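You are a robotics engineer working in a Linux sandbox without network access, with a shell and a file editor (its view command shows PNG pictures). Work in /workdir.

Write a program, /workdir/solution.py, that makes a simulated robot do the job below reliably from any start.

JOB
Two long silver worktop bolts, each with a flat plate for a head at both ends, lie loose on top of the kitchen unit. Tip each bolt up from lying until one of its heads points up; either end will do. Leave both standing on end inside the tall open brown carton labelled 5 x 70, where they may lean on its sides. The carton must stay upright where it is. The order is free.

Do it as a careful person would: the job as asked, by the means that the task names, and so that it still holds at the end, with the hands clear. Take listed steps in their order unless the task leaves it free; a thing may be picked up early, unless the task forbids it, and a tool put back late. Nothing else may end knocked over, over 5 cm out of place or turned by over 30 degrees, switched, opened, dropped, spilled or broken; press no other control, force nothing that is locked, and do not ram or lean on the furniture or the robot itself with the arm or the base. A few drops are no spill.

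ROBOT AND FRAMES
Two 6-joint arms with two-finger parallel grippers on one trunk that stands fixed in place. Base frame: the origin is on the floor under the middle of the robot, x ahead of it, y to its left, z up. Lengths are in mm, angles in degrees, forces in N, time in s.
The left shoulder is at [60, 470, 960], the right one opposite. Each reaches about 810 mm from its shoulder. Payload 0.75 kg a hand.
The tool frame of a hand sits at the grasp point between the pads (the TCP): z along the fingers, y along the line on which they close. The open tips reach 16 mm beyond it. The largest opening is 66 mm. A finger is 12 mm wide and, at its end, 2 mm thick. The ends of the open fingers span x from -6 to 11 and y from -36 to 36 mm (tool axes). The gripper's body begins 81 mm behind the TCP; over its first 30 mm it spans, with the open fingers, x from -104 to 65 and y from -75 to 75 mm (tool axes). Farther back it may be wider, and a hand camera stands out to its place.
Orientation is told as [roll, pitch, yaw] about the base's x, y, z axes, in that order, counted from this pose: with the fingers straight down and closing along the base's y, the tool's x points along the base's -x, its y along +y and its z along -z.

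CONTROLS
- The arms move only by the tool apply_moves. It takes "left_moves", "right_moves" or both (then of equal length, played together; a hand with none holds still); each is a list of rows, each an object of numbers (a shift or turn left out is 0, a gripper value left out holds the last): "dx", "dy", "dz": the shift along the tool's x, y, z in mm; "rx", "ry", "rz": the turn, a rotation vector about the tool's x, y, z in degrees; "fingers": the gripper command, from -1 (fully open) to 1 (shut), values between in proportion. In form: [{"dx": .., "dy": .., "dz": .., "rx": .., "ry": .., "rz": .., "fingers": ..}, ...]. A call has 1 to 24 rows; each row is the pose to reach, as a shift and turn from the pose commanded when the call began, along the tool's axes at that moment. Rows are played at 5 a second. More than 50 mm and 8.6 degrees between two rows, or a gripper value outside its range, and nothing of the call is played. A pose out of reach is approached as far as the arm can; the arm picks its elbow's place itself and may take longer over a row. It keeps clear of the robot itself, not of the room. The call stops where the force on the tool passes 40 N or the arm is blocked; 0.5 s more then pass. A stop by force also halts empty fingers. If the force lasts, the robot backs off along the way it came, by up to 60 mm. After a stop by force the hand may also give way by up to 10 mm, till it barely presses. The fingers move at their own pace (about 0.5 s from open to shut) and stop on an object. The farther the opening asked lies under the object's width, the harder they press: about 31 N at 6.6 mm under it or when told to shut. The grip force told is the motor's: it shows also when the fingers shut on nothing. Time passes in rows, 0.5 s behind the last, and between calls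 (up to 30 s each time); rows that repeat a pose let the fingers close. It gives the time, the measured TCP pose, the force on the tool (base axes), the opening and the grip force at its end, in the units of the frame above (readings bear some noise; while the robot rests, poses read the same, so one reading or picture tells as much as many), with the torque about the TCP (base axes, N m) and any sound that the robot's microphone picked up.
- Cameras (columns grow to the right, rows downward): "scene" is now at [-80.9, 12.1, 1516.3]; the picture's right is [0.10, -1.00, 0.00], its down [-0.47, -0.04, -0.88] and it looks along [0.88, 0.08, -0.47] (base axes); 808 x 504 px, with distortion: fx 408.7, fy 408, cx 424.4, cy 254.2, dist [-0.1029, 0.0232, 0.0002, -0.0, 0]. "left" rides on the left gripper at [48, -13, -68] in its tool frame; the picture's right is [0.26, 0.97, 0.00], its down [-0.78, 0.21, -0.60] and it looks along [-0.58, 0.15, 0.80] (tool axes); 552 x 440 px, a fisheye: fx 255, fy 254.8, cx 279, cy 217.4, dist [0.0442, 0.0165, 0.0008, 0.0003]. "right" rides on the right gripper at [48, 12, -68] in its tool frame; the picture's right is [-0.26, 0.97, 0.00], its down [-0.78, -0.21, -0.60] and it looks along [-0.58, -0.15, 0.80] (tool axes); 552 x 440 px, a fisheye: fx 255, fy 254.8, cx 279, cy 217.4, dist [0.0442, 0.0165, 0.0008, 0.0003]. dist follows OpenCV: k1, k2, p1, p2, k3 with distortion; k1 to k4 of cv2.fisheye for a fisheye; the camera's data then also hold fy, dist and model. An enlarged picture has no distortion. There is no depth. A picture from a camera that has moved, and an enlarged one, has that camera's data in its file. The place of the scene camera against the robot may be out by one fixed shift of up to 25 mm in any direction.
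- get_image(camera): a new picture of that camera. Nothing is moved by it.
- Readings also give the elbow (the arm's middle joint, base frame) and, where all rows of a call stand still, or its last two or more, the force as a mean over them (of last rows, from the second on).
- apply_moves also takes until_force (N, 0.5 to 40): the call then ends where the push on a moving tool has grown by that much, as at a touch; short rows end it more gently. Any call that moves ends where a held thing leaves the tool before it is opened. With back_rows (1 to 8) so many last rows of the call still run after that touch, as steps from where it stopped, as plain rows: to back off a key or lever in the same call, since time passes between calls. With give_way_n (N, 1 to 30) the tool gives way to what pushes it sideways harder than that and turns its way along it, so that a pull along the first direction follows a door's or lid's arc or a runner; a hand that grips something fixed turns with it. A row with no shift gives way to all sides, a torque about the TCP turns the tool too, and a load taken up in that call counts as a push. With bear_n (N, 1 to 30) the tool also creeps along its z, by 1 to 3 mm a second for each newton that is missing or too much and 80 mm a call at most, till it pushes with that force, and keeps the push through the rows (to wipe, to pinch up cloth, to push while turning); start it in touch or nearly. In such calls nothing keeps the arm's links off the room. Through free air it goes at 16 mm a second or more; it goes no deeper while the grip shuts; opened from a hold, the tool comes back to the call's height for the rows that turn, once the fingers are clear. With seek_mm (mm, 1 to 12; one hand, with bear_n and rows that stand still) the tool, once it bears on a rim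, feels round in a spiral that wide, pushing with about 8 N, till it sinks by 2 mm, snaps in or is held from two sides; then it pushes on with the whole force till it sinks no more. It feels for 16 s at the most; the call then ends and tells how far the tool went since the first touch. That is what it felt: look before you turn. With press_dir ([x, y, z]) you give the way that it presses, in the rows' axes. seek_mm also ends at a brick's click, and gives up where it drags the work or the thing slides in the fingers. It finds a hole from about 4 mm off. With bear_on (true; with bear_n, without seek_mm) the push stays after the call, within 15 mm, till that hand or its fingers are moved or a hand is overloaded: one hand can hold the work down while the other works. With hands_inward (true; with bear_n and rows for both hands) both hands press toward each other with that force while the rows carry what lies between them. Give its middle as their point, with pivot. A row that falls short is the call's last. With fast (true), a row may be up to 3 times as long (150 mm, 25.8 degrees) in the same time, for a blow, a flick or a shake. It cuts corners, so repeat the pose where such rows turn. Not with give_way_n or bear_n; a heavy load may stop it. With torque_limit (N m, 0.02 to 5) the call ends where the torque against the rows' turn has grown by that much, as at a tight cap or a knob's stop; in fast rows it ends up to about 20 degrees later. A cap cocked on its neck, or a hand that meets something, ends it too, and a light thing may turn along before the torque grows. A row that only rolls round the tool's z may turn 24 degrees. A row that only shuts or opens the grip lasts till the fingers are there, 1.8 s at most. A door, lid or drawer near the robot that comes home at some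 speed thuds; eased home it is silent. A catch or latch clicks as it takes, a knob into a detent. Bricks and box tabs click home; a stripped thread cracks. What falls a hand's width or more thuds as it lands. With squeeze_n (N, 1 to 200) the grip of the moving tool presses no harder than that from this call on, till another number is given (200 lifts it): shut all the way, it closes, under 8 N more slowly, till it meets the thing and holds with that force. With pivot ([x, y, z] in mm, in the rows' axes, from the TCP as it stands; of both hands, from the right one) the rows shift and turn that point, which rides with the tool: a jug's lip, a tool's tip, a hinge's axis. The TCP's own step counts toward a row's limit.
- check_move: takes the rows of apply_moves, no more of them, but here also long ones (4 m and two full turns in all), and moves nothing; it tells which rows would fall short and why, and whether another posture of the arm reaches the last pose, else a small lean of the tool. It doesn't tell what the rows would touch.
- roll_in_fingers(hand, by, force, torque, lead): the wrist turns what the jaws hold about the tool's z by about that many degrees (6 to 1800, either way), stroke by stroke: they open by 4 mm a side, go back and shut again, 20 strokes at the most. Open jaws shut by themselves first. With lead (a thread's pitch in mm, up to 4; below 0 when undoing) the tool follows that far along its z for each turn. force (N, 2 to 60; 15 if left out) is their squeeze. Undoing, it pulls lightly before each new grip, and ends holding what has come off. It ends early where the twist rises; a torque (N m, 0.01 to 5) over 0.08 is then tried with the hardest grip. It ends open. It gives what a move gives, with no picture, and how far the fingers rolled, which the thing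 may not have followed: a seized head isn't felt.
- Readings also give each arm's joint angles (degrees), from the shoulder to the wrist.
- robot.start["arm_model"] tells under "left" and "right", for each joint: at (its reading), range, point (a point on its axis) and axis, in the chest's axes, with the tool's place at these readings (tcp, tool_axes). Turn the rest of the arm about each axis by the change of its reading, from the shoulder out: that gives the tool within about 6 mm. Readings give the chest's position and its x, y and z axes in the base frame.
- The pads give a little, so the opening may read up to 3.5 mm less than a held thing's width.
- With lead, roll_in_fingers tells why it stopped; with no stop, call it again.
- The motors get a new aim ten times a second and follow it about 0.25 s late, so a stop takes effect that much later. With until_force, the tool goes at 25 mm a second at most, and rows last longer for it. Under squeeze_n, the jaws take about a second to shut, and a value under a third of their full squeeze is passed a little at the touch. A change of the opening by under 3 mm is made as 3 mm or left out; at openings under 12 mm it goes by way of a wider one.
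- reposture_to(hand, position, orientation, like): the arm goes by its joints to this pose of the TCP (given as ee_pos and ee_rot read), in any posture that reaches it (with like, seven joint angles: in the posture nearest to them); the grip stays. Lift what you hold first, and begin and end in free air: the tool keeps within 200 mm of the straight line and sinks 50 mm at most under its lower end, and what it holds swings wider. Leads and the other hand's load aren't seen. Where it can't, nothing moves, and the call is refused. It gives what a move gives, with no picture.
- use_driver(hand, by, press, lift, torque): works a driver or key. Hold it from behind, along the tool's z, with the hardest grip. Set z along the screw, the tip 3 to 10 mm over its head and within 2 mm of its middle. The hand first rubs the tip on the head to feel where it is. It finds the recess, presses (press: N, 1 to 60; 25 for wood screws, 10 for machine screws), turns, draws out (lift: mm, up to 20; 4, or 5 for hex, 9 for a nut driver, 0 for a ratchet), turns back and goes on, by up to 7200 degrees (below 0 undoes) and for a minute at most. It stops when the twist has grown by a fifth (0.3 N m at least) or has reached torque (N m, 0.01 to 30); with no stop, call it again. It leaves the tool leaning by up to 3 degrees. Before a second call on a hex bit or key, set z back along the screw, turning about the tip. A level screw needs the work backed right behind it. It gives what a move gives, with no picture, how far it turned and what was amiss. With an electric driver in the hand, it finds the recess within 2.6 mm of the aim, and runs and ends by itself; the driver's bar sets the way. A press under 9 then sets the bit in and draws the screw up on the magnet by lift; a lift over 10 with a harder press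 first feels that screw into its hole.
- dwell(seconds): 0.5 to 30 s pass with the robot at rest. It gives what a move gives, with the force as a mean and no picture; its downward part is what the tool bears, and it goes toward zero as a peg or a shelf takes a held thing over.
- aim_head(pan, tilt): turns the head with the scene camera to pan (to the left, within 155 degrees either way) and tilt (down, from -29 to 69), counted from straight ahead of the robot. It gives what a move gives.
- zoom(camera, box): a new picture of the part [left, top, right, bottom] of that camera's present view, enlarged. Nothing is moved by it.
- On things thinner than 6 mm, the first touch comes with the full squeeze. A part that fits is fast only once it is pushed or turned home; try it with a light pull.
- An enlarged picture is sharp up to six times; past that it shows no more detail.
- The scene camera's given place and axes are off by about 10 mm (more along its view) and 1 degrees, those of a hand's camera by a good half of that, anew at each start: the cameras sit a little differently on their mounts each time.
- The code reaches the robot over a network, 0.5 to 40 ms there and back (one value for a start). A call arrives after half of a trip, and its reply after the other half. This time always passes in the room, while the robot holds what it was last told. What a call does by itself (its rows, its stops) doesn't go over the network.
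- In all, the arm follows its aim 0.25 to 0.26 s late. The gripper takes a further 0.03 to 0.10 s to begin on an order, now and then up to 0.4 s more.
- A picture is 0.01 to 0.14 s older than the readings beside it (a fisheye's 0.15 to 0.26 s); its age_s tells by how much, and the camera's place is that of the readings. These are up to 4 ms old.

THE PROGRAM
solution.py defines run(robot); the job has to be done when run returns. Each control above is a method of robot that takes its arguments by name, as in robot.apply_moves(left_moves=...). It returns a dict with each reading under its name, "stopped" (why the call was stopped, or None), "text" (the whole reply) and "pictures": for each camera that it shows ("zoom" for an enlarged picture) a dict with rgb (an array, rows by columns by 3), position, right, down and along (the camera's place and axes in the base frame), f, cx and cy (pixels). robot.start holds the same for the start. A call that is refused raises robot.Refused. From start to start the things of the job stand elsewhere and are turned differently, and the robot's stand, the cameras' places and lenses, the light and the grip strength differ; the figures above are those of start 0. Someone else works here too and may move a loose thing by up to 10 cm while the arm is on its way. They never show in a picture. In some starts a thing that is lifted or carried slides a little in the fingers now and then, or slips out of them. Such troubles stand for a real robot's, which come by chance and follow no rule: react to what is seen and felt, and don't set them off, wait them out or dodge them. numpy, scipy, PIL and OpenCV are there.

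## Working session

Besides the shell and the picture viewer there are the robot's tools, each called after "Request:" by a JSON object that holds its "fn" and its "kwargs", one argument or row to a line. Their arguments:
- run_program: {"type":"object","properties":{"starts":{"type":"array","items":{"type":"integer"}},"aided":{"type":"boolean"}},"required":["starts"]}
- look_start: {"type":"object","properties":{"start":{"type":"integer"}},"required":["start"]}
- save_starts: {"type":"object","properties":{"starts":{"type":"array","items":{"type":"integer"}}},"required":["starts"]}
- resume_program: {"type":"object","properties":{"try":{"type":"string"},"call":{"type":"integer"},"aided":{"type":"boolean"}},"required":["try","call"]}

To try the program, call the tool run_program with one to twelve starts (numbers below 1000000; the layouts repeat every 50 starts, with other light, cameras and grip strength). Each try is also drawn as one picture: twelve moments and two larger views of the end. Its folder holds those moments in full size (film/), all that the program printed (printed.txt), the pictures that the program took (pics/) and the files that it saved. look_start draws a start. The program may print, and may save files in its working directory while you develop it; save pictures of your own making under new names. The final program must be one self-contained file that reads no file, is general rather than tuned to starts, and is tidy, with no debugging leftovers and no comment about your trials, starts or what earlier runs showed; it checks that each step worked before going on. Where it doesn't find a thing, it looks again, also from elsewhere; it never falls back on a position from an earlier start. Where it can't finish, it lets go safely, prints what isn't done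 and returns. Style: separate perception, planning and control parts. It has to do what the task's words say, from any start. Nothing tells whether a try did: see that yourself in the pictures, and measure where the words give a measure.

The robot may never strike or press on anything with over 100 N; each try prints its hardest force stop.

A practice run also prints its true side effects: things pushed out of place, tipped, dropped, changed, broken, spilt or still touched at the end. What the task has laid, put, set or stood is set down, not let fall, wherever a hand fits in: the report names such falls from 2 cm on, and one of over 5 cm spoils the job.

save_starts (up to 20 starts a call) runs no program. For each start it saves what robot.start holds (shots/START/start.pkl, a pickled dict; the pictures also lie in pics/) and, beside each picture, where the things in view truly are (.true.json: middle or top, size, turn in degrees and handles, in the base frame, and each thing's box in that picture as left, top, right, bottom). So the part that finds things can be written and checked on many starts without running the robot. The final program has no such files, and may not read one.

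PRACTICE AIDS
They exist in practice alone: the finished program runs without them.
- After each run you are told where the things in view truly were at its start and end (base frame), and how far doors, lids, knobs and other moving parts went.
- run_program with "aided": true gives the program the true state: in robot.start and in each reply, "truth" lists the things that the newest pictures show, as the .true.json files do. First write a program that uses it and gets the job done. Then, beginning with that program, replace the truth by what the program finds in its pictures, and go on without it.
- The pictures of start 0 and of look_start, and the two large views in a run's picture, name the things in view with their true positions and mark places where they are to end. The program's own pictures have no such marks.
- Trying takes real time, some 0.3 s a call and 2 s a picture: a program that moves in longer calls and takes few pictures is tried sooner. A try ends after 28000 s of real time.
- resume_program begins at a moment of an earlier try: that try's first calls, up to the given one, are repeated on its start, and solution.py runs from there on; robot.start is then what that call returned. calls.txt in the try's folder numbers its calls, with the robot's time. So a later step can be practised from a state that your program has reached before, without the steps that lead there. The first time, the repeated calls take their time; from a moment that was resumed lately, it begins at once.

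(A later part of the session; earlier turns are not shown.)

```bash
cd /workdir; cat src/a_geometry.py src/b_shapes.py
```

```text
"""Stand two worktop bolts on end in an open carton.

Parts: geometry, perception (edge models fitted to pictures), planning (grips, reach and
clearance), control (the soft arms) and the job itself. Lengths are in mm, angles in degrees,
and a pose is a 4 x 4 matrix.
"""
import itertools
from collections import namedtuple

import cv2
import numpy as np
from numpy.lib.stride_tricks import sliding_window_view
from scipy.ndimage import gaussian_filter1d
from scipy.spatial import ConvexHull
from scipy.spatial.transform import Rotation

# ======================================================================================
# Geometry
# ======================================================================================

X, Y, Z = np.eye(3)


def unit(v):
    v = np.asarray(v, float)
    return v / np.maximum(np.linalg.norm(v, axis=-1, keepdims=True), 1e-9)


def rot(vector):
    """The rotation matrix (or matrices) of a rotation vector in degrees."""
    return Rotation.from_rotvec(vector, degrees=True).as_matrix()


def rotvec(matrix):
    return Rotation.from_matrix(matrix).as_rotvec(degrees=True)


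def make_pose(position=(0, 0, 0), axes=np.eye(3)):
    position, axes = np.asarray(position, float), np.asarray(axes, float)
    pose = np.zeros(np.broadcast_shapes(position.shape[:-1], axes.shape[:-2]) + (4, 4))
    pose[..., :3, :3], pose[..., :3, 3], pose[..., 3, 3] = axes, position, 1
    return pose


def inv(pose):
    back = np.swapaxes(pose[..., :3, :3], -1, -2)
    return make_pose(-(back @ pose[..., :3, 3:])[..., 0], back)


def carry(pose, points):
    """Points of a pose's own frame, in the frame that the pose is given in."""
    return points @ np.swapaxes(pose[..., :3, :3], -1, -2) + pose[..., None, :3, 3]


def moved(pose, shift=(0, 0, 0), turn=(0, 0, 0)):
    """A pose shifted, and turned about its own origin, along the outer axes."""
    return make_pose(pose[..., :3, 3] + shift, rot(turn) @ pose[..., :3, :3])


def offset(pose, start):
    """The shift and turn (six numbers) that take start to pose."""
    return np.r_[pose[:3, 3] - start[:3, 3], rotvec(pose[:3, :3] @ start[:3, :3].T)]


def gap(pose, start):
    """The distance and the angle between two poses."""
    step = offset(pose, start)
    return np.linalg.norm(step[:3]), np.linalg.norm(step[3:])


def blend(start, end, share):
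    step = share * offset(end, start)
    return moved(start, step[:3], step[3:])


def heading(vector):
    return np.degrees(np.arctan2(vector[1], vector[0]))


def level(angle):
    """The level unit vector (or vectors) with this heading."""
    angle = np.radians(angle)
    return np.stack([np.cos(angle), np.sin(angle), 0 * angle], -1)


def angle_between(a, b):
    return np.degrees(np.arccos(np.clip(unit(a) @ unit(b), -1, 1)))


class Kinematics:
    """Closed-form model of one arm, measured from the robot's own description of it.

    Joints: waist, shoulder, elbow, forearm roll, wrist pitch, wrist roll. The elbow is up and
    the wrist pitch is positive, which is the posture that the arm starts in.
    """

    def __init__(self, start, side):
        model = start["arm_model"][side]
        points = np.array(model["point"])
        upper = points[3] - points[1]
        self.shoulder = points[1] + start["chest position"]
        self.upper = np.linalg.norm(upper)
        self.fore = np.linalg.norm(points[5] - points[3])
        self.hand = np.linalg.norm(model["tcp"] - points[5])
        self.bend = np.degrees(np.arctan2(upper[0], upper[2])) - model["at"][1]
        self.low, self.high = np.delete(np.array(model["range"], float), 2, 0).T

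    def joints(self, poses):
        axes = poses[..., :3, :3]
        wrist = poses[..., :3, 3] - self.hand * axes[..., 2] - self.shoulder
        far = np.linalg.norm(wrist, axis=-1)
        a, b = self.upper, self.fore
        waist = np.arctan2(wrist[..., 1], wrist[..., 0])
        slope = np.arctan2(np.hypot(wrist[..., 0], wrist[..., 1]), wrist[..., 2])
        upper = slope - np.arccos(np.clip((a * a + far * far - b * b) / (2 * a * far), -1, 1))
        fore = slope + np.arccos(np.clip((b * b + far * far - a * a) / (2 * b * far), -1, 1))
        forearm = Rotation.from_euler("ZY", np.stack([waist, fore], -1).reshape(-1, 2))
        m = np.swapaxes(forearm.as_matrix().reshape(axes.shape), -1, -2) @ axes
        q = np.degrees(np.stack([waist, upper, fore - upper,
                                 np.arctan2(m[..., 1, 2], m[..., 0, 2]),
                                 np.arccos(np.clip(m[..., 2, 2], -1, 1)),
                                 np.arctan2(m[..., 2, 1], -m[..., 2, 0])], -1))
        return q + self.bend * np.array([0, -1, 1, 0, 0, 0])

    def links(self, q):
        """The elbow, the wrist and the tool's pose at these joint angles."""
        q = np.asarray(q, float)
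        waist = rot(q[..., 0:1] * Z)
        forearm = waist @ rot((q[..., 1:2] + q[..., 2:3]) * Y)
        axes = forearm @ rot(q[..., 3:4] * Z) @ rot(q[..., 4:5] * Y) @ rot(q[..., 5:6] * Z)
        elbow = self.shoulder + self.upper * (waist @ rot((q[..., 1:2] + self.bend) * Y))[..., 2]
        wrist = elbow + self.fore * forearm[..., 2]
        return elbow, wrist, make_pose(wrist + self.hand * axes[..., 2], axes)

    def pose(self, q):
        return self.links(q)[2]

    def margin(self, q):
        """Degrees left to a joint's end, to a straight wrist or (2 mm each) to full stretch."""
        low = np.maximum(self.low, [-180, -180, -180, -180, 8, -180])
        stretch = (self.upper + self.fore) * (1 - np.cos(np.radians(q[..., 2] - self.bend) / 2))
        return np.minimum(np.minimum(q - low, self.high - q).min(-1), stretch / 2 - 1)


def box_corners(low, high):
    return np.array(list(itertools.product(*zip(low, high))), float)


def box_edges(corners):
    return [(corners[i], corners[i | bit]) for bit in (1, 2, 4) for i in range(8) if not i & bit]


def ring(x, radius, sides):
    """The corners of a regular polygon round the x axis."""
    angle = np.arange(sides) * 2 * np.pi / sides
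    return np.c_[np.full(sides, x), radius * np.cos(angle), radius * np.sin(angle)]


def loop(corners):
    return list(zip(corners, np.roll(corners, -1, 0)))


def along_edges(edges, spacing):
    """Evenly spread points on straight edges, and the edges' directions there."""
    points, tangents = [np.zeros((0, 3))], [np.zeros((0, 3))]
    for a, b in edges:
        count = max(1, round(np.linalg.norm(b - a) / spacing))
        points.append(a + np.outer((np.arange(count) + 0.5) / count, b - a))
        tangents.append(np.tile(unit(b - a), (count, 1)))
    return np.vstack(points), np.vstack(tangents)


class Shape:
    """A thing made of convex solids, with the edges that it shows in a picture.

    Rods are round parts on the x axis, (from, to, radius); their outline depends on the eye.
    """

    def __init__(self, solids, edges=(), rods=(), spacing=4.0):
        self.solids, self.rods, self.spacing = solids, rods, spacing
        self.corners = np.vstack(solids)
        self.planes = [np.unique(ConvexHull(s).equations.round(6), axis=0) for s in solids]
        self.points, self.tangents = along_edges(edges, spacing)
        cores = along_edges([(a * X, b * X) for a, b, _ in rods], spacing)[0]
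        self.wire = np.unique(np.vstack([self.points, cores]).round(1), axis=0)

    def distance(self, points):
        """About how far points (own frame) lie outside the solids."""
        flat = points.reshape(-1, 3).T.astype(np.float32)
        each = [(planes[:, :3] @ flat + planes[:, 3:]).max(0)
                for planes in map(np.float32, self.planes)]
        return np.min(each, 0).reshape(points.shape[:-1])

    def hides(self, points, eye, grow=-0.15):
        """Which points (own frame) the solids, grown by so much, hide from the eye."""
        hidden = np.zeros(len(points), bool)
        for planes in self.planes:
            outside = points @ planes[:, :3].T + planes[:, 3] - grow
            rate = (eye - points) @ planes[:, :3].T
            share = -outside / np.where(np.abs(rate) < 1e-9, 1e-9, rate)
            enter = np.where(rate <= -1e-9, share, 0).max(1)
            leave = np.where(rate > -1e-9, share, 1).min(1)
            hidden |= np.maximum(enter, 0) < leave
        return hidden

    def outline(self, eye):
        """The edge points that the eye (own frame) sees, and the edges' directions."""
        aside = unit(np.cross(X, eye))
        sides = [(a * X + s * r * aside, b * X + s * r * aside)
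                 for a, b, r in self.rods for s in (-1, 1)]
        points, tangents = along_edges(sides, 2 * self.spacing)
        points, tangents = np.vstack([self.points, points]), np.vstack([self.tangents, tangents])
        seen = ~self.hides(points, eye)
        return points[seen], tangents[seen]


# The bolt's frame: x along the rod toward the nut, y along the plates' long sides.
BOLT_HALF = 75.0
ROD_RADIUS = 3.0
PLATE_X = {1: 55.0, -1: -62.0}
PLATE_HALF = np.array([1.5, 14.7, 7.6])
NUT_END, NUT_RADIUS = 69.0, 5.77

# The carton's frame: z up from the middle of its foot, the label toward -y, the flap at +y.
CARTON_HALF = np.array([40.0, 30.0])
CARTON_HEIGHT = 140.0
CARD = 1.5
FLAP_TOP = np.array([38.0, 205.0])
LABEL = (-32.0, 32.0, 78.5, 134.2)


def bolt_shape():
    plates = [box_corners(x * X - PLATE_HALF, x * X + PLATE_HALF) for x in PLATE_X.values()]
    nut = [ring(x, NUT_RADIUS, 6) for x in (PLATE_X[1] + PLATE_HALF[0], NUT_END)]
    ends = [ring(x, ROD_RADIUS, 8) for x in (-BOLT_HALF, BOLT_HALF)]
    rims = box_edges(plates[0]) + box_edges(plates[1])
    short = [(a, b) for a, b in rims if a[0] != b[0]]     # counted thrice: they fix the width
    edges = rims + 2 * short + list(zip(*nut)) + loop(nut[1]) + loop(ends[0]) + loop(ends[1])
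    return Shape(plates + [np.vstack(nut), np.vstack(ends)], edges,
                 [(-BOLT_HALF, BOLT_HALF, ROD_RADIUS)], 3.0)


def flap_shape():
    (w, d), h, t = CARTON_HALF, CARTON_HEIGHT, CARD
    corners = np.array([[x, y - back, z] for x in (-w, w) for back in (t, 0)
                        for y, z in ((d + t, h), FLAP_TOP)])
    return Shape([corners], box_edges(corners), spacing=7.0)


def carton_shape():
    (w, d), h, t = CARTON_HALF, CARTON_HEIGHT, CARD
    flap = flap_shape().corners
    walls = [box_corners(low, high) for low, high in (
        ([-w, -d, 0], [w, t - d, h]), ([-w, d - t, 0], [w, d, h]), ([-w, -d, 0], [t - w, d, h]),
        ([w - t, -d, 0], [w, d, h]), ([-w, -d, 0], [w, d, t]))]
    left, right, low, high = LABEL
    label = np.array([[left, -d, low], [right, -d, low], [right, -d, high], [left, -d, high]])
    mouth = np.array([[t - w, t - d, h], [w - t, t - d, h], [w - t, d - t, h], [t - w, d - t, h]])
    outside = box_edges(box_corners([-w, -d, 0], [w, d, h]))
    edges = ([(a, b) for a, b in outside if min(a @ (Y + Z), b @ (Y + Z)) < d + h] + loop(mouth)
             + loop(label) + [(a, b) for a, b in box_edges(flap) if max(a[2], b[2]) > h])
    return Shape(walls + [flap], edges, spacing=7.0)


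# Cross sections of a finger in the tool frame: z, then the span in x and outward from the pad.
FINGER = ((16, -2, 8, 0, 1.75), (-20, -14.3, 15, 3.3, 17.8), (-39, -22, 26, 5, 26),
          (-52, -29, 30, 6, 27), (-75, -22, 22, 6, 27))


def finger_corners(opening, sections=FINGER):
    return [np.array([[x, side * (opening / 2 + y), z] for z, x0, x1, y0, y1 in sections
                      for x in (x0, x1) for y in (y0, y1)], float) for side in (-1, 1)]


def fingertips_shape(opening):
    """The straight ends of both fingers, which the hand's own camera sees."""
    tips = finger_corners(opening, FINGER[:2])
    edges = [(a, b) for tip in tips for a, b in box_edges(tip) if max(a[2], b[2]) > 0]
    return Shape(tips, edges, spacing=2.0)


def hand_shape(opening):
    """The gripper in its tool frame: fingers, rail, camera, the mount opposite, and wrist."""
    parts = [box_corners(low, high) for low, high in (
        ([-20, -75, -112], [32, 75, -75]), ([30, -26, -95], [65, 26, -68]),
        ([-104, -25, -145], [-45, 25, -81]), ([-45, -32, -225], [30, 32, -112]))]
    solids = finger_corners(opening) + parts
    return Shape(solids, [edge for part in parts for edge in box_edges(part)], spacing=30.0)


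FULL_OPENING = 66.0
GRIP_OPENING = 22.0     # passes over a stub and meets the face of its plate
BOLT, CARTON, FLAP = bolt_shape(), carton_shape(), flap_shape()
HAND, OPEN_HAND = hand_shape(GRIP_OPENING), hand_shape(FULL_OPENING)
```

```bash
cd /workdir; cat src/c_vision.py src/d_finders.py
```

```text
# ======================================================================================
# Perception
# ======================================================================================

EDGE_CONTRAST = 1.0     # the step in Lab units per pixel that counts as half an edge
EDGE_BINS = 12          # edge directions that are told apart
CHROMA = 2.0            # weight of colour against brightness
CHANCE = 0.3            # the share of an outline that meets edges by mere chance
MODEL_ERROR = 0.3       # mm by which a rounded edge may miss the model's
SOFT = 2.5              # changes wider than so many pixels are shading, not edges


class View:
    """A picture, its camera, and the things in it that may hide others."""

    def __init__(self, picture):
        axes = np.column_stack([picture[name] for name in ("right", "down", "along")])
        self.pose = make_pose(picture["position"], Rotation.from_matrix(axes).as_matrix())
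        self.focal = np.array([picture["f"], picture.get("fy", picture["f"])])
        self.centre = np.array([picture["cx"], picture["cy"]])
        self.lens = np.array(picture.get("dist", np.zeros(5)), float)
        self.fisheye = picture.get("model") == "fisheye"
        self.rgb = np.asarray(picture["rgb"])
        self.size = np.array(self.rgb.shape[1::-1])
        lab = cv2.cvtColor(self.rgb.astype(np.float32) / 255, cv2.COLOR_RGB2Lab)
        self.lab = cv2.GaussianBlur(lab * np.float32([1, CHROMA, CHROMA]), (0, 0), 0.7)
        self.blockers = []
        self.maps = {}

    @property
    def eye(self):
        return self.pose[:3, 3]

    def project(self, points):
        local = (points - self.eye) @ self.pose[:3, :3]
        k = self.lens
        if self.fisheye:
            aside = np.maximum(np.linalg.norm(local[..., :2], axis=-1, keepdims=True), 1e-9)
            a = np.arctan2(aside, local[..., 2:])
            flat = local[..., :2] / aside * a * np.polyval(np.r_[k[3::-1], 1], a * a)
        else:
            flat = local[..., :2] / np.maximum(local[..., 2:], 1e-3)
            r2 = np.minimum((flat ** 2).sum(-1, keepdims=True), 4.0)
            flat = flat * (1 + r2 * (k[0] + r2 * (k[1] + r2 * k[4])))
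        return flat * self.focal + self.centre

    def inside(self, pixels, border=3):
        return ((pixels > border) & (pixels < self.size - 1 - border)).all(-1)

    def scale(self, point):
        """Pixels per millimetre at this point."""
        sight = point - self.eye
        return self.focal[0] / (np.linalg.norm(sight) if self.fisheye else sight @ self.pose[:3, 2])

    def from_above(self, centre, reach, scale):
        """A square of the level plane through centre, redrawn as if looked straight down on."""
        steps = np.arange(-reach, reach, 1 / scale)
        spots = self.project(centre - steps[:, None, None] * X - steps[:, None] * Y)
        rgb = cv2.remap(self.rgb, spots.astype(np.float32), None, cv2.INTER_CUBIC,
                        borderMode=cv2.BORDER_REPLICATE)
        sight = centre - self.eye
        return View(dict(rgb=rgb, position=self.eye, right=-Y, down=-X, along=-Z,
                         f=-scale * sight[2], cx=scale * (reach + sight[1]),
                         cy=scale * (reach + sight[0])))

    def unblocked(self, points):
        free = np.ones(len(points), bool)
        for shape, pose, grow in self.blockers:
            back = inv(pose)
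            free &= ~shape.hides(carry(back, points), carry(back, self.eye[None])[0], grow)
        return free

    def outline(self, shape, pose):
        """A thing's edge points (world), their pixels and the edges' normals in the picture."""
        points, tangents = shape.outline(carry(inv(pose), self.eye[None])[0])
        points, tangents = carry(pose, points), tangents @ pose[:3, :3].T
        pixels = self.project(points)
        along = unit(self.project(points + 0.5 * tangents) - pixels)
        return points, pixels, along[:, ::-1] * [-1, 1]

    def colours(self, pixels):
        flat = pixels.reshape(len(pixels), -1, 2).astype(np.float32)
        found = cv2.remap(self.lab, flat, None, cv2.INTER_LINEAR, borderMode=cv2.BORDER_REPLICATE)
        return found.reshape(pixels.shape[:-1] + (3,))

    def nearest_edges(self, pixels, normals, reach):
        """For each point: how far along its normal an edge of the picture lies, and how clear."""
        span = int(np.ceil(2.5 * reach)) + 6
        steps = np.arange(-span, span + 1.0)
        sideways = np.arange(-4, 5, 2.0)[:, None] * (normals[:, None, ::-1] * [-1, 1])
        spots = (pixels[:, None] + steps[:, None] * normals[:, None])[:, :, None]
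        profile = self.colours(spots + sideways[:, None]).mean(2)
        slope = (profile[:, 2:] - profile[:, :-2]) / 2
        sharp = slope - gaussian_filter1d(slope, SOFT, axis=1, mode="nearest")
        slope = np.maximum((sharp * unit(slope)).sum(-1), 0)
        before, peak, after = slope[:, :-2], slope[:, 1:-1], slope[:, 2:]
        place = steps[2:-2] + (after - before) / np.maximum(4 * peak - 2 * (before + after), 1e-6)
        clarity = np.where((peak >= before) & (peak > after),
                           peak ** 2 / (peak ** 2 + EDGE_CONTRAST ** 2), 0)
        merit = clarity * np.exp(-0.5 * (place / reach) ** 2)
        best = np.arange(len(pixels)), merit.argmax(1)
        return np.where(merit[best] > 0, place[best], 0), merit[best]

    def edge_maps(self, shrink):
        """One shrunk map for each direction, high near the edges that run that way."""
        if shrink not in self.maps:
            detail = self.lab - cv2.GaussianBlur(self.lab, (0, 0), SOFT)
            dx, dy = (cv2.Sobel(detail, -1, *order) / 8 for order in ((1, 0), (0, 1)))
            xx, xy, yy = (cv2.GaussianBlur((a * b).sum(-1), (0, 0), 0.8)
                          for a, b in ((dx, dx), (dx, dy), (dy, dy)))
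            usual = np.minimum(cv2.blur(xx + yy, (25, 25)), 30)
            maps = []
            for angle in np.arange(EDGE_BINS) * 2 * np.pi / EDGE_BINS:
                agree = np.maximum((xx - yy) * np.cos(angle) + 2 * xy * np.sin(angle), 0)
                agree *= (agree / (xx + yy + 1e-6)) ** 3
                agree /= xx + yy + EDGE_CONTRAST ** 2 + 0.3 * usual
                agree = cv2.dilate(agree.astype(np.float32), np.ones((shrink | 1,) * 2))
                agree = cv2.GaussianBlur(agree, (0, 0), 0.7 * shrink)[::shrink, ::shrink]
                maps.append(agree - 0.7 * cv2.blur(agree, (15, 15)))
            self.maps[shrink] = np.array(maps)
        return self.maps[shrink]


def sweep(view, shape, poses, reach, grain, plane=None, keep=6):
    """Slide each trial pose's outline over the picture, by up to reach, in steps of grain.

    Returns the best unlike poses, best first. They are shifted across the line of sight, or
    within the plane with the given normal.
    """
    found = []
    for pose in poses:
        origin = pose[:3, 3]
        points, pixels, normals = view.outline(shape, pose)
        scale = view.scale(origin)
        use = view.inside(pixels, -reach * scale / 2) & view.unblocked(points)
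        if use.sum() < 20:
            continue
        shrink = max(1, round(grain * scale))
        span = int(reach * scale / shrink) + 1
        cells = np.round(pixels[use] / shrink).astype(int)
        corner = cells.min(0) - span
        maps = view.edge_maps(shrink)
        top = max(0, -corner.min(), *(cells.max(0) + span + 1 - maps.shape[:0:-1]))
        maps = np.pad(maps, ((0, 0), (top, top), (top, top))) if top else maps
        windows = sliding_window_view(maps, (2 * span + 1,) * 2, (1, 2))
        bins = np.round(np.arctan2(normals[use, 1], normals[use, 0]) * EDGE_BINS / np.pi)
        cells += top - span
        score = windows[bins.astype(int) % EDGE_BINS, cells[:, 1], cells[:, 0]].sum(0)
        score /= np.sqrt(use.sum())
        sight = unit(origin - view.eye)
        normal = sight if plane is None else plane
        ways = np.linalg.svd(normal[None])[2][1:]
        to_ways = np.linalg.inv(view.project(origin + ways) - view.project(origin))
        for _ in range(2):
            row, column = np.unravel_index(score.argmax(), score.shape)
            shift = (np.array([column, row]) - span) * shrink @ to_ways @ ways
            found.append((score[row, column], moved(pose, shift)))
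            score[max(0, row - 3):row + 4, max(0, column - 3):column + 4] = -1
    best = []
    for score, pose in sorted(found, key=lambda item: -item[0]):
        if all(np.greater(gap(pose, other), (4 * grain, 8)).any() for other in best):
            best.append(pose)
            if len(best) == keep:
                break
    return best


class Fit:
    """A thing's pose, drawn onto the edges in one or more views, and how well they bear it out.

    Start is the first guess. The prior is the expected pose; spread tells how far the pivot (a
    point of the thing) may have shifted from there along each axis, and the thing turned.
    """

    def __init__(self, shape, views, start, spread, prior=None, pivot=(0, 0, 0),
                 reaches=(5, 4, 3, 2, 1.5, 1, 1)):
        self.shape, self.views, self.pose = shape, views, start
        pivot = make_pose(pivot)
        prior = (start if prior is None else prior) @ pivot
        stiffness = np.diag(1 / np.square(np.asarray(spread, float)))
        for reach in reaches:
            here = self.pose @ pivot
            slopes, errors, merits = self.match(here[:3, 3], reach)
            weighted = slopes.T * merits / (2 * reach) ** 2
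            step = np.linalg.solve(weighted @ slopes + stiffness,
                                   weighted @ errors + stiffness @ offset(prior, here))
            self.pose = moved(here, step[:3], step[3:]) @ inv(pivot)
        merits = self.match(prior[:3, 3], 1.0)[2]
        strain = offset(prior, self.pose @ pivot)
        self.count = len(merits)
        self.score = merits.sum() / (self.count + 10)
        self.support = (merits - CHANCE).sum() - strain @ stiffness @ strain / 2

    def match(self, centre, reach):
        """For each edge point: how it moves with the pose, how far off its edge is, and how clear."""
        slopes, errors, merits = [np.zeros((0, 6))], [[]], [[]]
        for view in self.views:
            points, pixels, normals = view.outline(self.shape, self.pose)
            use = view.inside(pixels) & view.unblocked(points)
            if not use.any():
                continue
            points, pixels, normals = points[use], pixels[use], normals[use]
            coarse = np.clip(MODEL_ERROR * view.scale(centre), 1, 2.5)
            pull = ((view.project(points + 0.1 * np.eye(3)[:, None]) - pixels) * normals).sum(-1)
            pull = pull.T / 0.1 / coarse
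            slopes.append(np.c_[pull, np.radians(np.cross(points - centre, pull))])
            error, merit = view.nearest_edges(pixels, normals, reach * coarse)
            errors.append(error / coarse)
            merits.append(merit)
        return np.vstack(slopes), np.concatenate(errors), np.concatenate(merits)


def best_fit(shape, views, starts, spread, prior=None, pivot=(0, 0, 0)):
    """The best of several fits, or None."""
    fits = [Fit(shape, views, start, spread, prior, pivot) for start in starts]
    return max(fits, key=lambda fit: fit.support, default=None)


def guess_cartons(view):
    """Places at worktop height, within the arms' reach, whose outline is like the carton's."""
    seeds = [make_pose([x, y, 930], rot(yaw * Z)) for x in (300, 440, 580)
             for y in range(-450, 451, 150) for yaw in range(0, 360, 15)]
    fits = [Fit(CARTON, [view], pose, [40, 40, 40, 1, 1, 10], reaches=(3, 2, 1.5, 1, 1))
            for pose in sweep(view, CARTON, seeds, 85, 3.5, Z, 16)]
    return [fit.pose for fit in sorted(fits, key=lambda fit: -fit.support)]


def fit_carton(view, place):
    """The upright carton near this place, however it is turned."""
    sight = unit(place + 70 * Z - view.eye)
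    seeds = [make_pose(place + depth * sight, rot(yaw * Z))
             for yaw in range(0, 360, 6) for depth in (-90, -45, 0, 45)]
    return best_fit(CARTON, [view], sweep(view, CARTON, seeds, 90, 1.8, None, 16),
                    [40, 40, 40, 1, 1, 10])


def refit(shape, views, pose, shift, turn, pivot=np.zeros(3)):
    """A thing that is within about this shift and turn of a pose. The last view is searched."""
    view, spot = views[-1], make_pose(carry(pose, pivot[None])[0])
    sight = unit(spot[:3, 3] - view.eye)
    turns = np.array(list(itertools.product((0, -0.7, 0.7), repeat=3))) * turn
    if turn > 5:
        turns = np.vstack([turns, turns[1:] / 2])
    depths = np.arange(-(shift // 10), shift // 10 + 1) * 10 * shift / max(shift, 10)
    seeds = [moved(spot, depth * sight, vector) @ inv(spot) @ pose
             for vector in turns for depth in depths]
    starts = sweep(view, shape, seeds, shift + 4, max(0.5, 1.6 / view.scale(spot[:3, 3])), None, 8)
    return best_fit(shape, views, starts + [pose], [shift / 2] * 3 + [turn / 2] * 3, pose, pivot)


def end_for_end(pose):
    """The pose of a bolt turned round, with its plates in the same two places."""
    return pose @ make_pose(sum(PLATE_X.values()) * X, rot(180 * Z))


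def fit_lying_bolts(view, centre, reach):
    """Fits of bolts that lie within reach of centre on the level plane through it, best first."""
    fits = []
    for roll, height in ((0, PLATE_HALF[2]), (90, PLATE_HALF[1])):
        middle = centre + height * Z
        seeds = [make_pose(middle, rot(yaw * Z) @ rot(roll * X)) for yaw in range(0, 180, 3)]
        above = view.from_above(middle, reach + BOLT_HALF + 15, 1.3)
        for pose in sweep(above, BOLT, seeds, reach, 1.5, Z, 6):
            fits.append(best_fit(BOLT, [view], [pose, end_for_end(pose)], [10, 10, 3, 2, 2, 4]))
    return sorted(fits, key=lambda fit: -fit.support)


def fit_camera_mount(view):
    """Where a hand's camera truly sits in the tool frame, from its view of the open fingers."""
    tips = fingertips_shape(FULL_OPENING)
    seeds = [make_pose(depth * view.pose[:3, 2]) for depth in range(-12, 13, 3)]
    fit = best_fit(tips, [view], sweep(view, tips, seeds, 14, 0.5, None, 4),
                   [5, 5, 5, 0.5, 0.5, 0.5], np.eye(4))
    return inv(fit.pose) @ view.pose


def fit_held_bolt(views, held, end):
    """A bolt between the fingers (tool frame), where it may have slid and swung."""
    stub = end * (abs(PLATE_X[end]) + 6) * X
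    pinch = make_pose(carry(held, stub[None])[0])
    seeds = [moved(pinch, turn=swing * Y) @ inv(pinch) @ held for swing in range(-42, 43, 6)]
    starts = sweep(views[-1], BOLT, seeds, 8, 0.5, Y, 8)
    starts += [moved(held, shift) for shift in (0 * X, 3 * X, -3 * X, 3 * Z, -3 * Z)]
    return best_fit(BOLT, views, starts, [2.5, 1, 2.5, 3, 6, 3], held, stub)
```

```bash
cd /workdir; cat src/d_sight.py src/e_planning.py
```

```text
SURE = 0.45             # the share of a thing's outline that must show for it to count as seen
HEAD_TILT = 36.0
STEREO_PAN = 40.0       # the head's camera sits off its axis, so panning gives a second standpoint


class Cameras:
    """Takes pictures and finds things in them.

    All places are told as the scene camera sees them with the head turned to the carton.
    """

    def __init__(self, robot, arms):
        self.robot, self.arms = robot, arms
        self.pan, self.turned, self.wide = 0.0, None, {}
        self.lenses, self.mounts = {}, {}
        for arm in arms:
            lens = View(robot.start["pictures"][arm.side])
            lens.pose = self.mounts[arm] = inv(arm.reading) @ lens.pose
            lens.pose = fit_camera_mount(lens)
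            lens.blockers = [(Shape(finger_corners(FULL_OPENING)), np.eye(4), 1.0)]
            self.lenses[arm] = lens

    def zoom(self, camera, wide, points, border):
        pixels, pad = wide.project(points), border * wide.scale(points.mean(0))
        box = np.r_[np.clip(pixels.min(0) - pad, 0, wide.size - 40),
                    np.clip(pixels.max(0) + pad, 40, wide.size)]
        return View(self.robot.zoom(camera=camera, box=[int(v) for v in box])["pictures"]["zoom"])

    def scene(self, aside=0.0, points=None, border=25.0):
        """The scene camera's whole view, or the part round some points, with the head turned aside."""
        pan = self.pan + aside
        reply = (self.robot.dwell(seconds=0.5) if pan == self.turned
                 else self.robot.aim_head(pan=pan, tilt=HEAD_TILT))
        self.turned = pan
        for arm in self.arms:
            arm.note(reply)
        if points is None or pan not in self.wide:
            self.wide[pan] = View(self.robot.get_image(camera="scene")["pictures"]["scene"])
        view = self.wide[pan] if points is None else self.zoom("scene", self.wide[pan], points, border)
        view.blockers = [(hand_shape(arm.opening), arm.pose, 1.0) for arm in self.arms]
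        return view

    def hand(self, arm, points, border):
        """A hand camera's whole view and the part round some points, all in the tool frame."""
        lens = self.lenses[arm]
        views = [View(self.robot.get_image(camera=arm.side)["pictures"][arm.side]),
                 self.zoom(arm.side, lens, points, border)]
        arm.reading = views[0].pose @ inv(self.mounts[arm])
        fix = lens.pose @ inv(views[0].pose)
        for view in views:
            view.pose = fix @ view.pose
            view.blockers = [(Shape(finger_corners(arm.opening)), np.eye(4), 1.0)]
        return views

    def carton_near(self, pose, aside=0.0):
        """The carton's pose, if it stands near this one, however turned; else None."""
        for border in (70, 25):
            view = self.scene(aside, carry(pose, CARTON.corners), border)
            fit = fit_carton(view, pose[:3, 3])
            fit = fit and refit(CARTON, [view], fit.pose, 12, 3)
            note("carton", fit, [view], CARTON) #DBG
            if not fit or fit.score < SURE:
                return None
            pose = fit.pose
        return make_pose(pose[:3, 3], rot(heading(pose[:3, 0]) * Z)) if fit.score > 0.62 else None

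    def find_carton(self, last):
        """Look for the carton where it last was, then all over from several standpoints."""
        if last is not None:
            view = self.scene(0, carry(last, CARTON.corners), 40)
            fit = refit(CARTON, [view], last, 20, 4)
            note("carton again", fit, [view], CARTON) #DBG
            if fit.score > 0.62:
                return make_pose(fit.pose[:3, 3], rot(heading(fit.pose[:3, 0]) * Z))
        for aside in (0, -30, 30):
            for guess in guess_cartons(self.scene(aside))[:3]:
                if last is None:
                    self.pan = round(heading(guess[:3, 3] - self.wide[self.turned].eye))
                pose = self.carton_near(guess)
                if pose is not None:
                    return pose
        raise Setback("the carton is not to be seen")

    def register(self, view, carton, reach=12):
        """What puts a view's camera where it sees the carton at its known pose."""
        fit = refit(CARTON, [view], carton, reach, 2.5, 100 * Z)
        note("register", fit, [view], CARTON) #DBG
        if fit.score < SURE:
            raise Setback("the carton is not where it was")
        return carton @ inv(fit.pose)

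    def lying_bolt_at(self, pose, carton, aside=0.0, fix=np.eye(4)):
        """The pose of a lying bolt, if a close look shows it at about this one; else None."""
        view = self.scene(aside, carry(inv(fix) @ pose, BOLT.corners))
        view.pose = fix @ view.pose
        view.blockers.append((CARTON, carton, 2.0))
        starts = [start for seed in (pose, end_for_end(pose))
                  for start in [seed] + sweep(view, BOLT, [moved(seed, turn=yaw * Z) for yaw in (-2, 0, 2)], 6, 0.6, Z, 2)]
        fit = best_fit(BOLT, [view], starts, [8, 8, 2, 1, 1, 4])
        note("lying", fit, [view], BOLT) #DBG
        if fit.score < SURE + 0.05 or fit.count < 80:
            return None
        roll = 90 * round(np.degrees(np.arctan2(fit.pose[2, 1], fit.pose[2, 2])) / 90)
        return make_pose(fit.pose[:3, 3], rot(heading(fit.pose[:3, 0]) * Z) @ rot(roll * X))

    def find_lying_bolts(self, carton, wanted):
        """Search the unit's top on both sides of the carton, if need be from other standpoints."""
        found = []
        for aside in (0, -STEREO_PAN, STEREO_PAN):
            fix = self.register(self.scene(aside, carry(carton, CARTON.corners)), carton) if aside else np.eye(4)
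            for along in (200, -200, 0, 440, -440):
                if len(found) >= wanted:
                    return found
                centre = carton[:3, 3] + along * Y
                view = self.scene(aside, centre + box_corners([-150, -200, 0], [150, 200, 0]), 10)
                view.pose = fix @ view.pose
                view.blockers.append((CARTON, carton, 2.0))
                looked = list(found)
                for fit in fit_lying_bolts(view, centre, 140)[:4]:
                    if fit.score > CHANCE + 0.05 and all(gap(fit.pose, pose)[0] > 18 for pose in looked):
                        looked.append(fit.pose)
                        pose = self.lying_bolt_at(fit.pose, carton, aside, fix)
                        if pose is not None:
                            found.append(pose)
                            break
        return found

    def bolt_before_hand(self, arm, bolt, end, shift, turn, others=()):
        """Put the arm's pose right by where its camera sees a bolt that it is about to take."""
        expected = inv(arm.pose) @ bolt
        span = np.outer([end, -end if shift > 10 else -0.1 * end], BOLT_HALF * X)
        views = self.hand(arm, carry(expected, span), 18 + shift)
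        expected = inv(arm.pose) @ bolt
        for view in views:
            view.blockers += [(shape, inv(arm.pose) @ pose, 2.0) for shape, pose in others]
        fit = refit(BOLT, views, expected, shift, turn, PLATE_X[end] * X)
        note("before hand", fit, views, BOLT, expected) #DBG
        if fit.score < SURE - 0.05:
            raise Setback("the bolt is not where it was")
        arm.correct(bolt @ inv(fit.pose))

    def bolt_in_hand(self, arm, held, end, others=()):
        """The pose of the held bolt in the tool frame."""
        views = self.hand(arm, carry(held, np.outer([end, 0], BOLT_HALF * X)), 22)
        for view in views:
            view.blockers += [(shape, inv(arm.pose) @ pose, 2.0) for shape, pose in others]
        fit = fit_held_bolt(views, held, end)
        note("in hand", fit, views, BOLT, held) #DBG
        if fit.score < SURE - 0.1:
            raise Setback("the bolt is not to be seen in the hand")
        return fit.pose

    def bolt_over_carton(self, bolt, end, carton, shift, turn):
        """The pose of a held bolt against the carton, seen from three standpoints."""
        points = np.vstack([carry(bolt, BOLT.corners), carry(carton, CARTON.corners)])
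        views = []
        for aside in (-STEREO_PAN, STEREO_PAN, 0):
            view = self.scene(aside, points, 12 + shift)
            view.pose = self.register(view, carton) @ view.pose
            view.blockers.append((CARTON, carton, 1.0))
            views.append(view)
        fit = refit(BOLT, views, bolt, shift, turn, PLATE_X[end] * X)
        note("stereo", fit, views, BOLT, bolt) #DBG
        return fit

    def bolts_in_carton(self, arm, carton, known):
        """The bolts that stand in the carton, as a hand's camera sees them from above."""
        expected = inv(arm.pose) @ carton
        views = self.hand(arm, carry(expected, box_corners([*-CARTON_HALF, 60], [*CARTON_HALF, 150])), 30)
        fit = refit(CARTON, views, expected, 25, 7, CARTON_HEIGHT * Z)
        note("peek", fit, views, CARTON, expected) #DBG
        return known


# ======================================================================================
# Planning
# ======================================================================================

Pick = namedtuple("Pick", "worth arm bolt end grip")
Placing = namedtuple("Placing", "worth side beside above inside down away bolt")
Handover = namedtuple("Handover", "worth bolt grip")

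BEST_LEAN = 25.0        # of a hand that takes a stub, outward along the bolt
TIP_HEIGHT = 3.0        # of the fingertips' corner over the surface that a stub lies on
SLANTS = np.array([0, 0.15, 0.3, 0.45])     # of a bolt as it enters the carton
FOREARM_RADIUS = 45.0
ROUTE_ROOM = 35.0


class Setback(Exception):
    """A step did not work out."""


def stub_grip(end, lean=BEST_LEAN, swing=0.0, roll=0.0):
    """The hand's pose in the bolt's frame for a pinch on the stub beyond one plate.

    The hand leans outward with its camera toward the rod, and its fingertips meet the plate.
    Held so, a bolt can be stood in the carton with the fingers still above the rim.
    """
    outward = end * X
    axes = rot(lean * np.cross(Z, outward)) @ np.column_stack([-outward, np.cross(Z, outward), -Z])
    length, low, high = FINGER[0][:3]
    corners = np.array([[low, 0, length], [high, 0, length]]) @ axes.T
    position = ((abs(PLATE_X[end]) + PLATE_HALF[0] - corners[1] @ outward) * outward
                + (TIP_HEIGHT - PLATE_HALF[2] - corners[0, 2]) * Z)
    pinch = make_pose((abs(PLATE_X[end]) + 6) * outward)
    turn = make_pose(axes=rot(roll * X) @ rot(swing * Z))
    return pinch @ turn @ inv(pinch) @ make_pose(position, axes)


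def way_in(bolt, end, grip):
    """The hand's poses on its way to a grip: three to look from, and the grip itself."""
    hand = bolt @ grip
    outward = end * bolt[:3, 0]
    up = unit((hand[:3, 2] @ outward) * outward - hand[:3, 2])
    steps = np.array([[110, -25], [45, 14], [18, 9], [0, 0]])
    return moved(hand, steps @ [up, outward])


def way_off(bolt, end, grip):
    """The pose of a hand that has let go of a stub and drawn back from it."""
    hand = bolt @ grip
    return moved(hand, 30 * end * bolt[:3, 0] - 40 * hand[:3, 2])


def way_up(bolt, end, grip):
    """The hand's poses as it lifts a bolt and draws it back along its rod."""
    return moved(bolt @ grip, np.array([[25, 4], [70, 25]]) @ [Z, end * bolt[:3, 0]])


def clearance(shape, poses, things):
    """How far a shape, at each of its poses, stays from things (pairs of shape and pose)."""
    least = np.full(poses.shape[:-2], 500.0)
    for other, place in things:
        between = inv(place) @ poses
        least = np.minimum(least, other.distance(carry(between, shape.corners)).min(-1))
        least = np.minimum(least, shape.distance(carry(inv(between), other.wire)).min(-1))
    return least


def lowest(shape, poses):
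    return carry(poses, shape.corners)[..., 2].min(-1)


def ease(value, least, ample):
    """0 where a value is ample, -1 where it is just enough, and no good at all below that."""
    share = np.minimum((value - least) / (ample - least), 1)
    return np.where(share < 0, -np.inf, -(1 - share) ** 2)


def reach_ease(arm, paths, least):
    """How easily an arm follows each path (poses along the last axis) without a flip."""
    joints = arm.joints_for(paths)
    smooth = np.abs(np.diff(joints, axis=-2)).max((-1, -2)) < 70
    return ease(np.where(smooth, arm.model.margin(joints).min(-1), -1), least, 18)


def hanging_hand(held, end, foot, up, back):
    """Poses of a hand, come from the side back, whose bolt stands on foot and points along up."""
    top = end * held[:3, 0]
    behind = unit(top[2] * top - Z)
    back, up = np.broadcast_arrays(unit(back - (back * up).sum(-1, keepdims=True) * up), up)
    axes = np.stack([back, np.cross(up, back), up], -1) @ [behind, np.cross(top, behind), top]
    return make_pose(foot - axes @ (held[:3, 3] - BOLT_HALF * top), axes)


class Planner:
    """Chooses grips, meeting places and ways, given what is known of the things on the unit."""

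    def __init__(self, arms):
        self.arms = arms
        self.carton = None
        self.lying, self.standing = [], []

    @property
    def table(self):
        return self.carton[2, 3]

    def other(self, arm):
        return next(other for other in self.arms if other is not arm)

    def things(self, but=None):
        bolts = [(BOLT, pose) for pose in self.lying + self.standing if pose is not but]
        return [(CARTON, self.carton)] + bolts

    def next_pick(self, tried):
        """The best way to take up one of the lying bolts, shunning what failed before."""
        picks, onward = [], {}
        for bolt, arm, end in itertools.product(self.lying, self.arms, (1, -1)):
            flat = np.degrees(np.arctan2(-bolt[2, 1], bolt[2, 2]))
            ways = np.array(list(itertools.product((25, 20, 15), (0, -9, 9), (0, -7, 7))))
            grips = np.array([stub_grip(end, lean, swing, flat + roll) for lean, swing, roll in ways])
            paths = np.array([np.vstack([way_in(bolt, end, g), way_up(bolt, end, g)]) for g in grips])
            room = clearance(HAND, paths, self.things(but=bolt))
            worth = (reach_ease(arm, paths, 4) + ease(room.min(-1), 8, 35) + ease(room[:, 0], 20, 50)
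                     - np.abs(ways - [BEST_LEAN, 0, 0]) @ [0.03, 0.04, 0.06])
            for index in np.flatnonzero(np.isfinite(worth)):
                key = (arm.side, end, ways[index, 0])
                if key not in onward:
                    onward[key] = self.onward_worth(arm, inv(stub_grip(end, key[2])), end)
                pick = Pick(0, arm, bolt, end, grips[index])
                again = sum(np.less(gap(bolt @ pick.grip, pose), (15, 4)).all() for pose in tried)
                picks.append(pick._replace(worth=worth[index] + onward[key] - 0.3 * again))
        return max(picks, key=lambda pick: pick.worth, default=None)

    def onward_worth(self, arm, held, end):
        return max(self.placing(arm, held, end).worth, self.worth_by_other(arm, end), -9)

    def worth_by_other(self, arm, end):
        """What it is worth to pass the bolt to the other hand and let that place it."""
        return self.placing(self.other(arm), inv(stub_grip(-end)), -end).worth - 1.0

    def room_in_carton(self, bolts):
        """How far bolts in the carton's mouth stay from its walls and from a standing bolt."""
        corners = carry(inv(self.carton) @ bolts, BOLT.corners)
        walls = (CARTON_HALF - CARD - np.abs(corners[..., :2])).min(-1)
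        walls = np.where(corners[..., 2] < CARTON_HEIGHT + 8, walls, 500).min(-1)
        return np.minimum(walls, clearance(BOLT, bolts, [(BOLT, pose) for pose in self.standing]))

    def placing(self, arm, held, end, least=7.0, side=None):
        """The best way into the carton for a held bolt, from any side or from near this one.

        The bolt goes in where the mouth is freest, leaning toward the hand if the reach needs
        it, and is set down tipped a little toward a corner, where it then comes to rest.
        """
        best = Placing(-np.inf, *[None] * 7)
        for side in np.arange(0, 360, 10.0) if side is None else side + np.arange(-20, 21, 10.0):
            back = level(side)

            def hand(foot, up):
                return hanging_hand(held, end, carry(self.carton, foot.reshape(-1, 3)).reshape(
                    foot.shape), unit(up @ self.carton[:3, :3].T), back)

            if arm.model.margin(arm.joints_for(hand(CARD * Z, Z))) < -25:
                continue
            spot = self.freest_spot(hand, held)
            for foot, up in self.resting_places(hand, held):
                paths = self.ways_down(hand, back, spot, foot, up)
                worth = (reach_ease(arm, paths, least) - 0.04 * (foot[2] - CARD) - 0.6 * SLANTS
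                         - 0.3 * (angle_between(back, -X) < 25))
                if worth.max() > best.worth:
                    worth += self.room_ease(paths, held)
                if worth.max() > best.worth:
                    path = paths[worth.argmax()]
                    best = Placing(worth.max(), side, path[0], path[1], path[2:4], path[4:7],
                                   path[7], path[6] @ held)
        return best

    def freest_spot(self, hand, held):
        """Where in the mouth the lower plate has the most room (the carton's frame)."""
        spots = np.array(list(itertools.product(range(-21, 22, 7), range(-14, 15, 7), [110.0])))
        room = self.room_in_carton(hand(spots, Z) @ held)
        return spots[np.argmax(room - 0.02 * np.hypot(*spots.T[:2]))] * [1, 1, 0]

    def resting_places(self, hand, held):
        """For each corner: the bolt's foot, as low as the rim lets the hand go, and its rod."""
        half = np.abs((inv(self.carton) @ hand(0 * Z, Z) @ held)[:3, :3]) @ PLATE_HALF
        for corner in itertools.product((-1, 1), (-1, 1), [0]):
            tipped = np.multiply(corner, [4, 11, 0])
            foot = corner * (np.r_[CARTON_HALF - CARD, 0] - half - 4.5) - tipped
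            feet, up = foot + np.outer(CARD + np.arange(0, 13, 1.5), Z), Z + tipped / 135
            free = clearance(HAND, hand(feet, up), self.things()) > 1.5
            if free.any():
                yield feet[free.argmax()], up

    def ways_down(self, hand, back, spot, foot, up):
        """For each slant: the hand beside, above and in the carton, down, and away again."""
        slanted = Z + SLANTS[:, None, None] * (back @ self.carton[:3, :3])
        feet = spot + (CARTON_HEIGHT - 15) * Z + np.array([[37], [8], [-25]]) * slanted
        entry = hand(feet, slanted)
        shares = np.array([[1], [2], [3]]) / 3
        down = hand(feet[:, 2:] + shares * (foot - feet[:, 2:]), slanted + shares * (up - slanted))
        return np.concatenate([moved(entry[:, :1], 85 * back), entry, down,
                               moved(down[:, 2:], 45 * back + 30 * Z)], 1)

    def room_ease(self, paths, held):
        bolt_room = self.room_in_carton(paths[:, 2:7] @ held)
        hand_room = clearance(HAND, np.delete(paths, 6, 1), self.things()).min(1)
        flap_room = clearance(HAND, paths, [(FLAP, self.carton)]).min(1)
        return (ease(bolt_room[:, :2].min(1), -2, 10) + 0.5 * ease(bolt_room[:, 2:].min(1), -6, 4)
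                + ease(hand_room, 3, 12) + ease(flap_room, 3, 15))

    def handover(self, giver, held, end):
        """Where to hold a bolt, low over the unit, so that the other hand can take its far end."""
        taker, grip = self.other(giver), stub_grip(-end)
        toward_giver = 90 * np.sign(giver.model.shoulder[1])
        places = list(itertools.product((-90, -45, 0), range(-150, 151, 50), (90, 150, 210, 270)))
        places = np.array(places) + [self.carton[0, 3], 0, self.table]
        turns = [rot((toward_giver + 90 - 90 * end + yaw) * Z) @ rot(tilt * Y)
                 for yaw in (-30, 0, 30) for tilt in (-15, 0, 15)]
        axes = np.array([rot(-roll * np.sign(turn[1, 0]) * turn[:, 0]) @ turn
                         for turn in turns for roll in (0, 25, 50, 75)])
        bolts = make_pose(places[:, None], axes).reshape(-1, 4, 4)
        taking = bolts[:, None] @ way_in(np.eye(4), -end, grip)
        giving = bolts[:, None] @ np.array([inv(held), way_off(np.eye(4), end, inv(held))])
        worth = (reach_ease(taker, taking, 5) + reach_ease(giver, giving, 5)
                 + (bolts[:, 0, 3] - self.carton[0, 3]) / 150 - (bolts[:, 2, 3] - self.table) / 400)
        order = np.argsort(-worth)[:400]
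        hands = np.concatenate([taking[order], giving[order]], 1)
        room = np.minimum(self.room_for(HAND, hands).min(1), self.room_for(BOLT, bolts[order]))
        worth = worth[order] + ease(room, 30, 60)
        return Handover(worth.max(), bolts[order[worth.argmax()]], grip)

    def lookout(self, arm, lens):
        """The pose from which a hand's camera (a view in the tool frame) best sees into the carton."""
        mouth = carry(self.carton, CARTON_HEIGHT * Z[None])[0]
        toward = heading(arm.model.shoulder - mouth)
        axes = Rotation.from_euler("ZYZ", list(itertools.product(
            toward + np.arange(150, 211, 30), (110, 130, 150), range(-150, 151, 30))), True).as_matrix()
        sights = np.array([unit(level(side) * slope + Z) for slope in (0.15, 0.4, 0.8)
                           for side in range(0, 360, 30)])
        eyes = np.vstack([mouth + far * sights for far in (160, 210, 260)])
        poses = make_pose(eyes[:, None] - axes @ lens.eye, axes).reshape(-1, 4, 4)
        joints = arm.joints_for(poses)
        rim = carry(self.carton, box_corners([*-CARTON_HALF, 100], [*CARTON_HALF, CARTON_HEIGHT]))
        local = carry(inv(poses), rim)
        hidden = ~lens.unblocked(local.reshape(-1, 3)).reshape(-1, len(rim))
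        seen = (lens.inside(lens.project(local), 35) & ~hidden).mean(1)
        eyes = np.repeat(carry(inv(self.carton), eyes) - CARTON_HEIGHT * Z, len(axes), 0)
        worth = (ease(arm.model.margin(joints), 5, 15) + ease(seen, 0.7, 1)
                 - np.hypot(eyes[:, 0], eyes[:, 1] + 20) / eyes[:, 2] - eyes[:, 2] / 400
                 - 0.5 * (eyes[:, 1] > 0.12 * eyes[:, 2]) - np.abs(joints - arm.aim).max(1) / 600)
        order = np.argsort(-worth)[:200]
        worth = worth[order] + ease(self.room_for(OPEN_HAND, poses[order]), 25, 45)
        return worth.max(), poses[order[worth.argmax()]]

    def room_for(self, shape, poses, more=()):
        return np.minimum(clearance(shape, poses, self.things() + list(more)),
                          lowest(shape, poses) - self.table + 15)

    def route(self, arm, goal, held=None, more=()):
        """Joint angles to pass through on the way to goal, clear of the things and the unit."""
        more = [(OPEN_HAND, self.other(arm).pose), *more]
        detours = itertools.product((0, -20, 20), (0, -15, -30, -45), (0, -20, 20), [0], (0, -35), [0])
        best = -np.inf, None
        for detour in sorted(detours, key=np.linalg.norm):
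            stations = arm.aim + np.outer([0, 0.2, 0.8, 1], goal - arm.aim)
            stations[1:3] = np.clip(stations[1:3] + detour, arm.model.low + 3, arm.model.high - 3)
            path = np.vstack([np.linspace(a, b, 14) for a, b in zip(stations, stations[1:])])
            elbows, wrists, hands = arm.model.links(path)
            hands = moved(hands, arm.shift)
            forearms = arm.shift + elbows + np.linspace(0, 1, 6)[:, None, None] * (wrists - elbows)
            rooms = [self.room_for(OPEN_HAND if held is None else HAND, hands, more),
                     CARTON.distance(carry(inv(self.carton), forearms)).min(0) - FOREARM_RADIUS,
                     *([] if held is None else [self.room_for(BOLT, hands @ held, more)])]
            spare = min((room - min(ROUTE_ROOM, room[0] - 2, room[-1] - 2)).min() for room in rooms)
            spare = min(spare, arm.model.margin(path[1:-1]).min() + 3)
            if spare > best[0]:
                best = spare, stations[1:]
            if spare >= 0:
                break
        if best[0] < -15:
            raise Setback(f"the {arm.side} arm has no clear way")
        return best[1]
```

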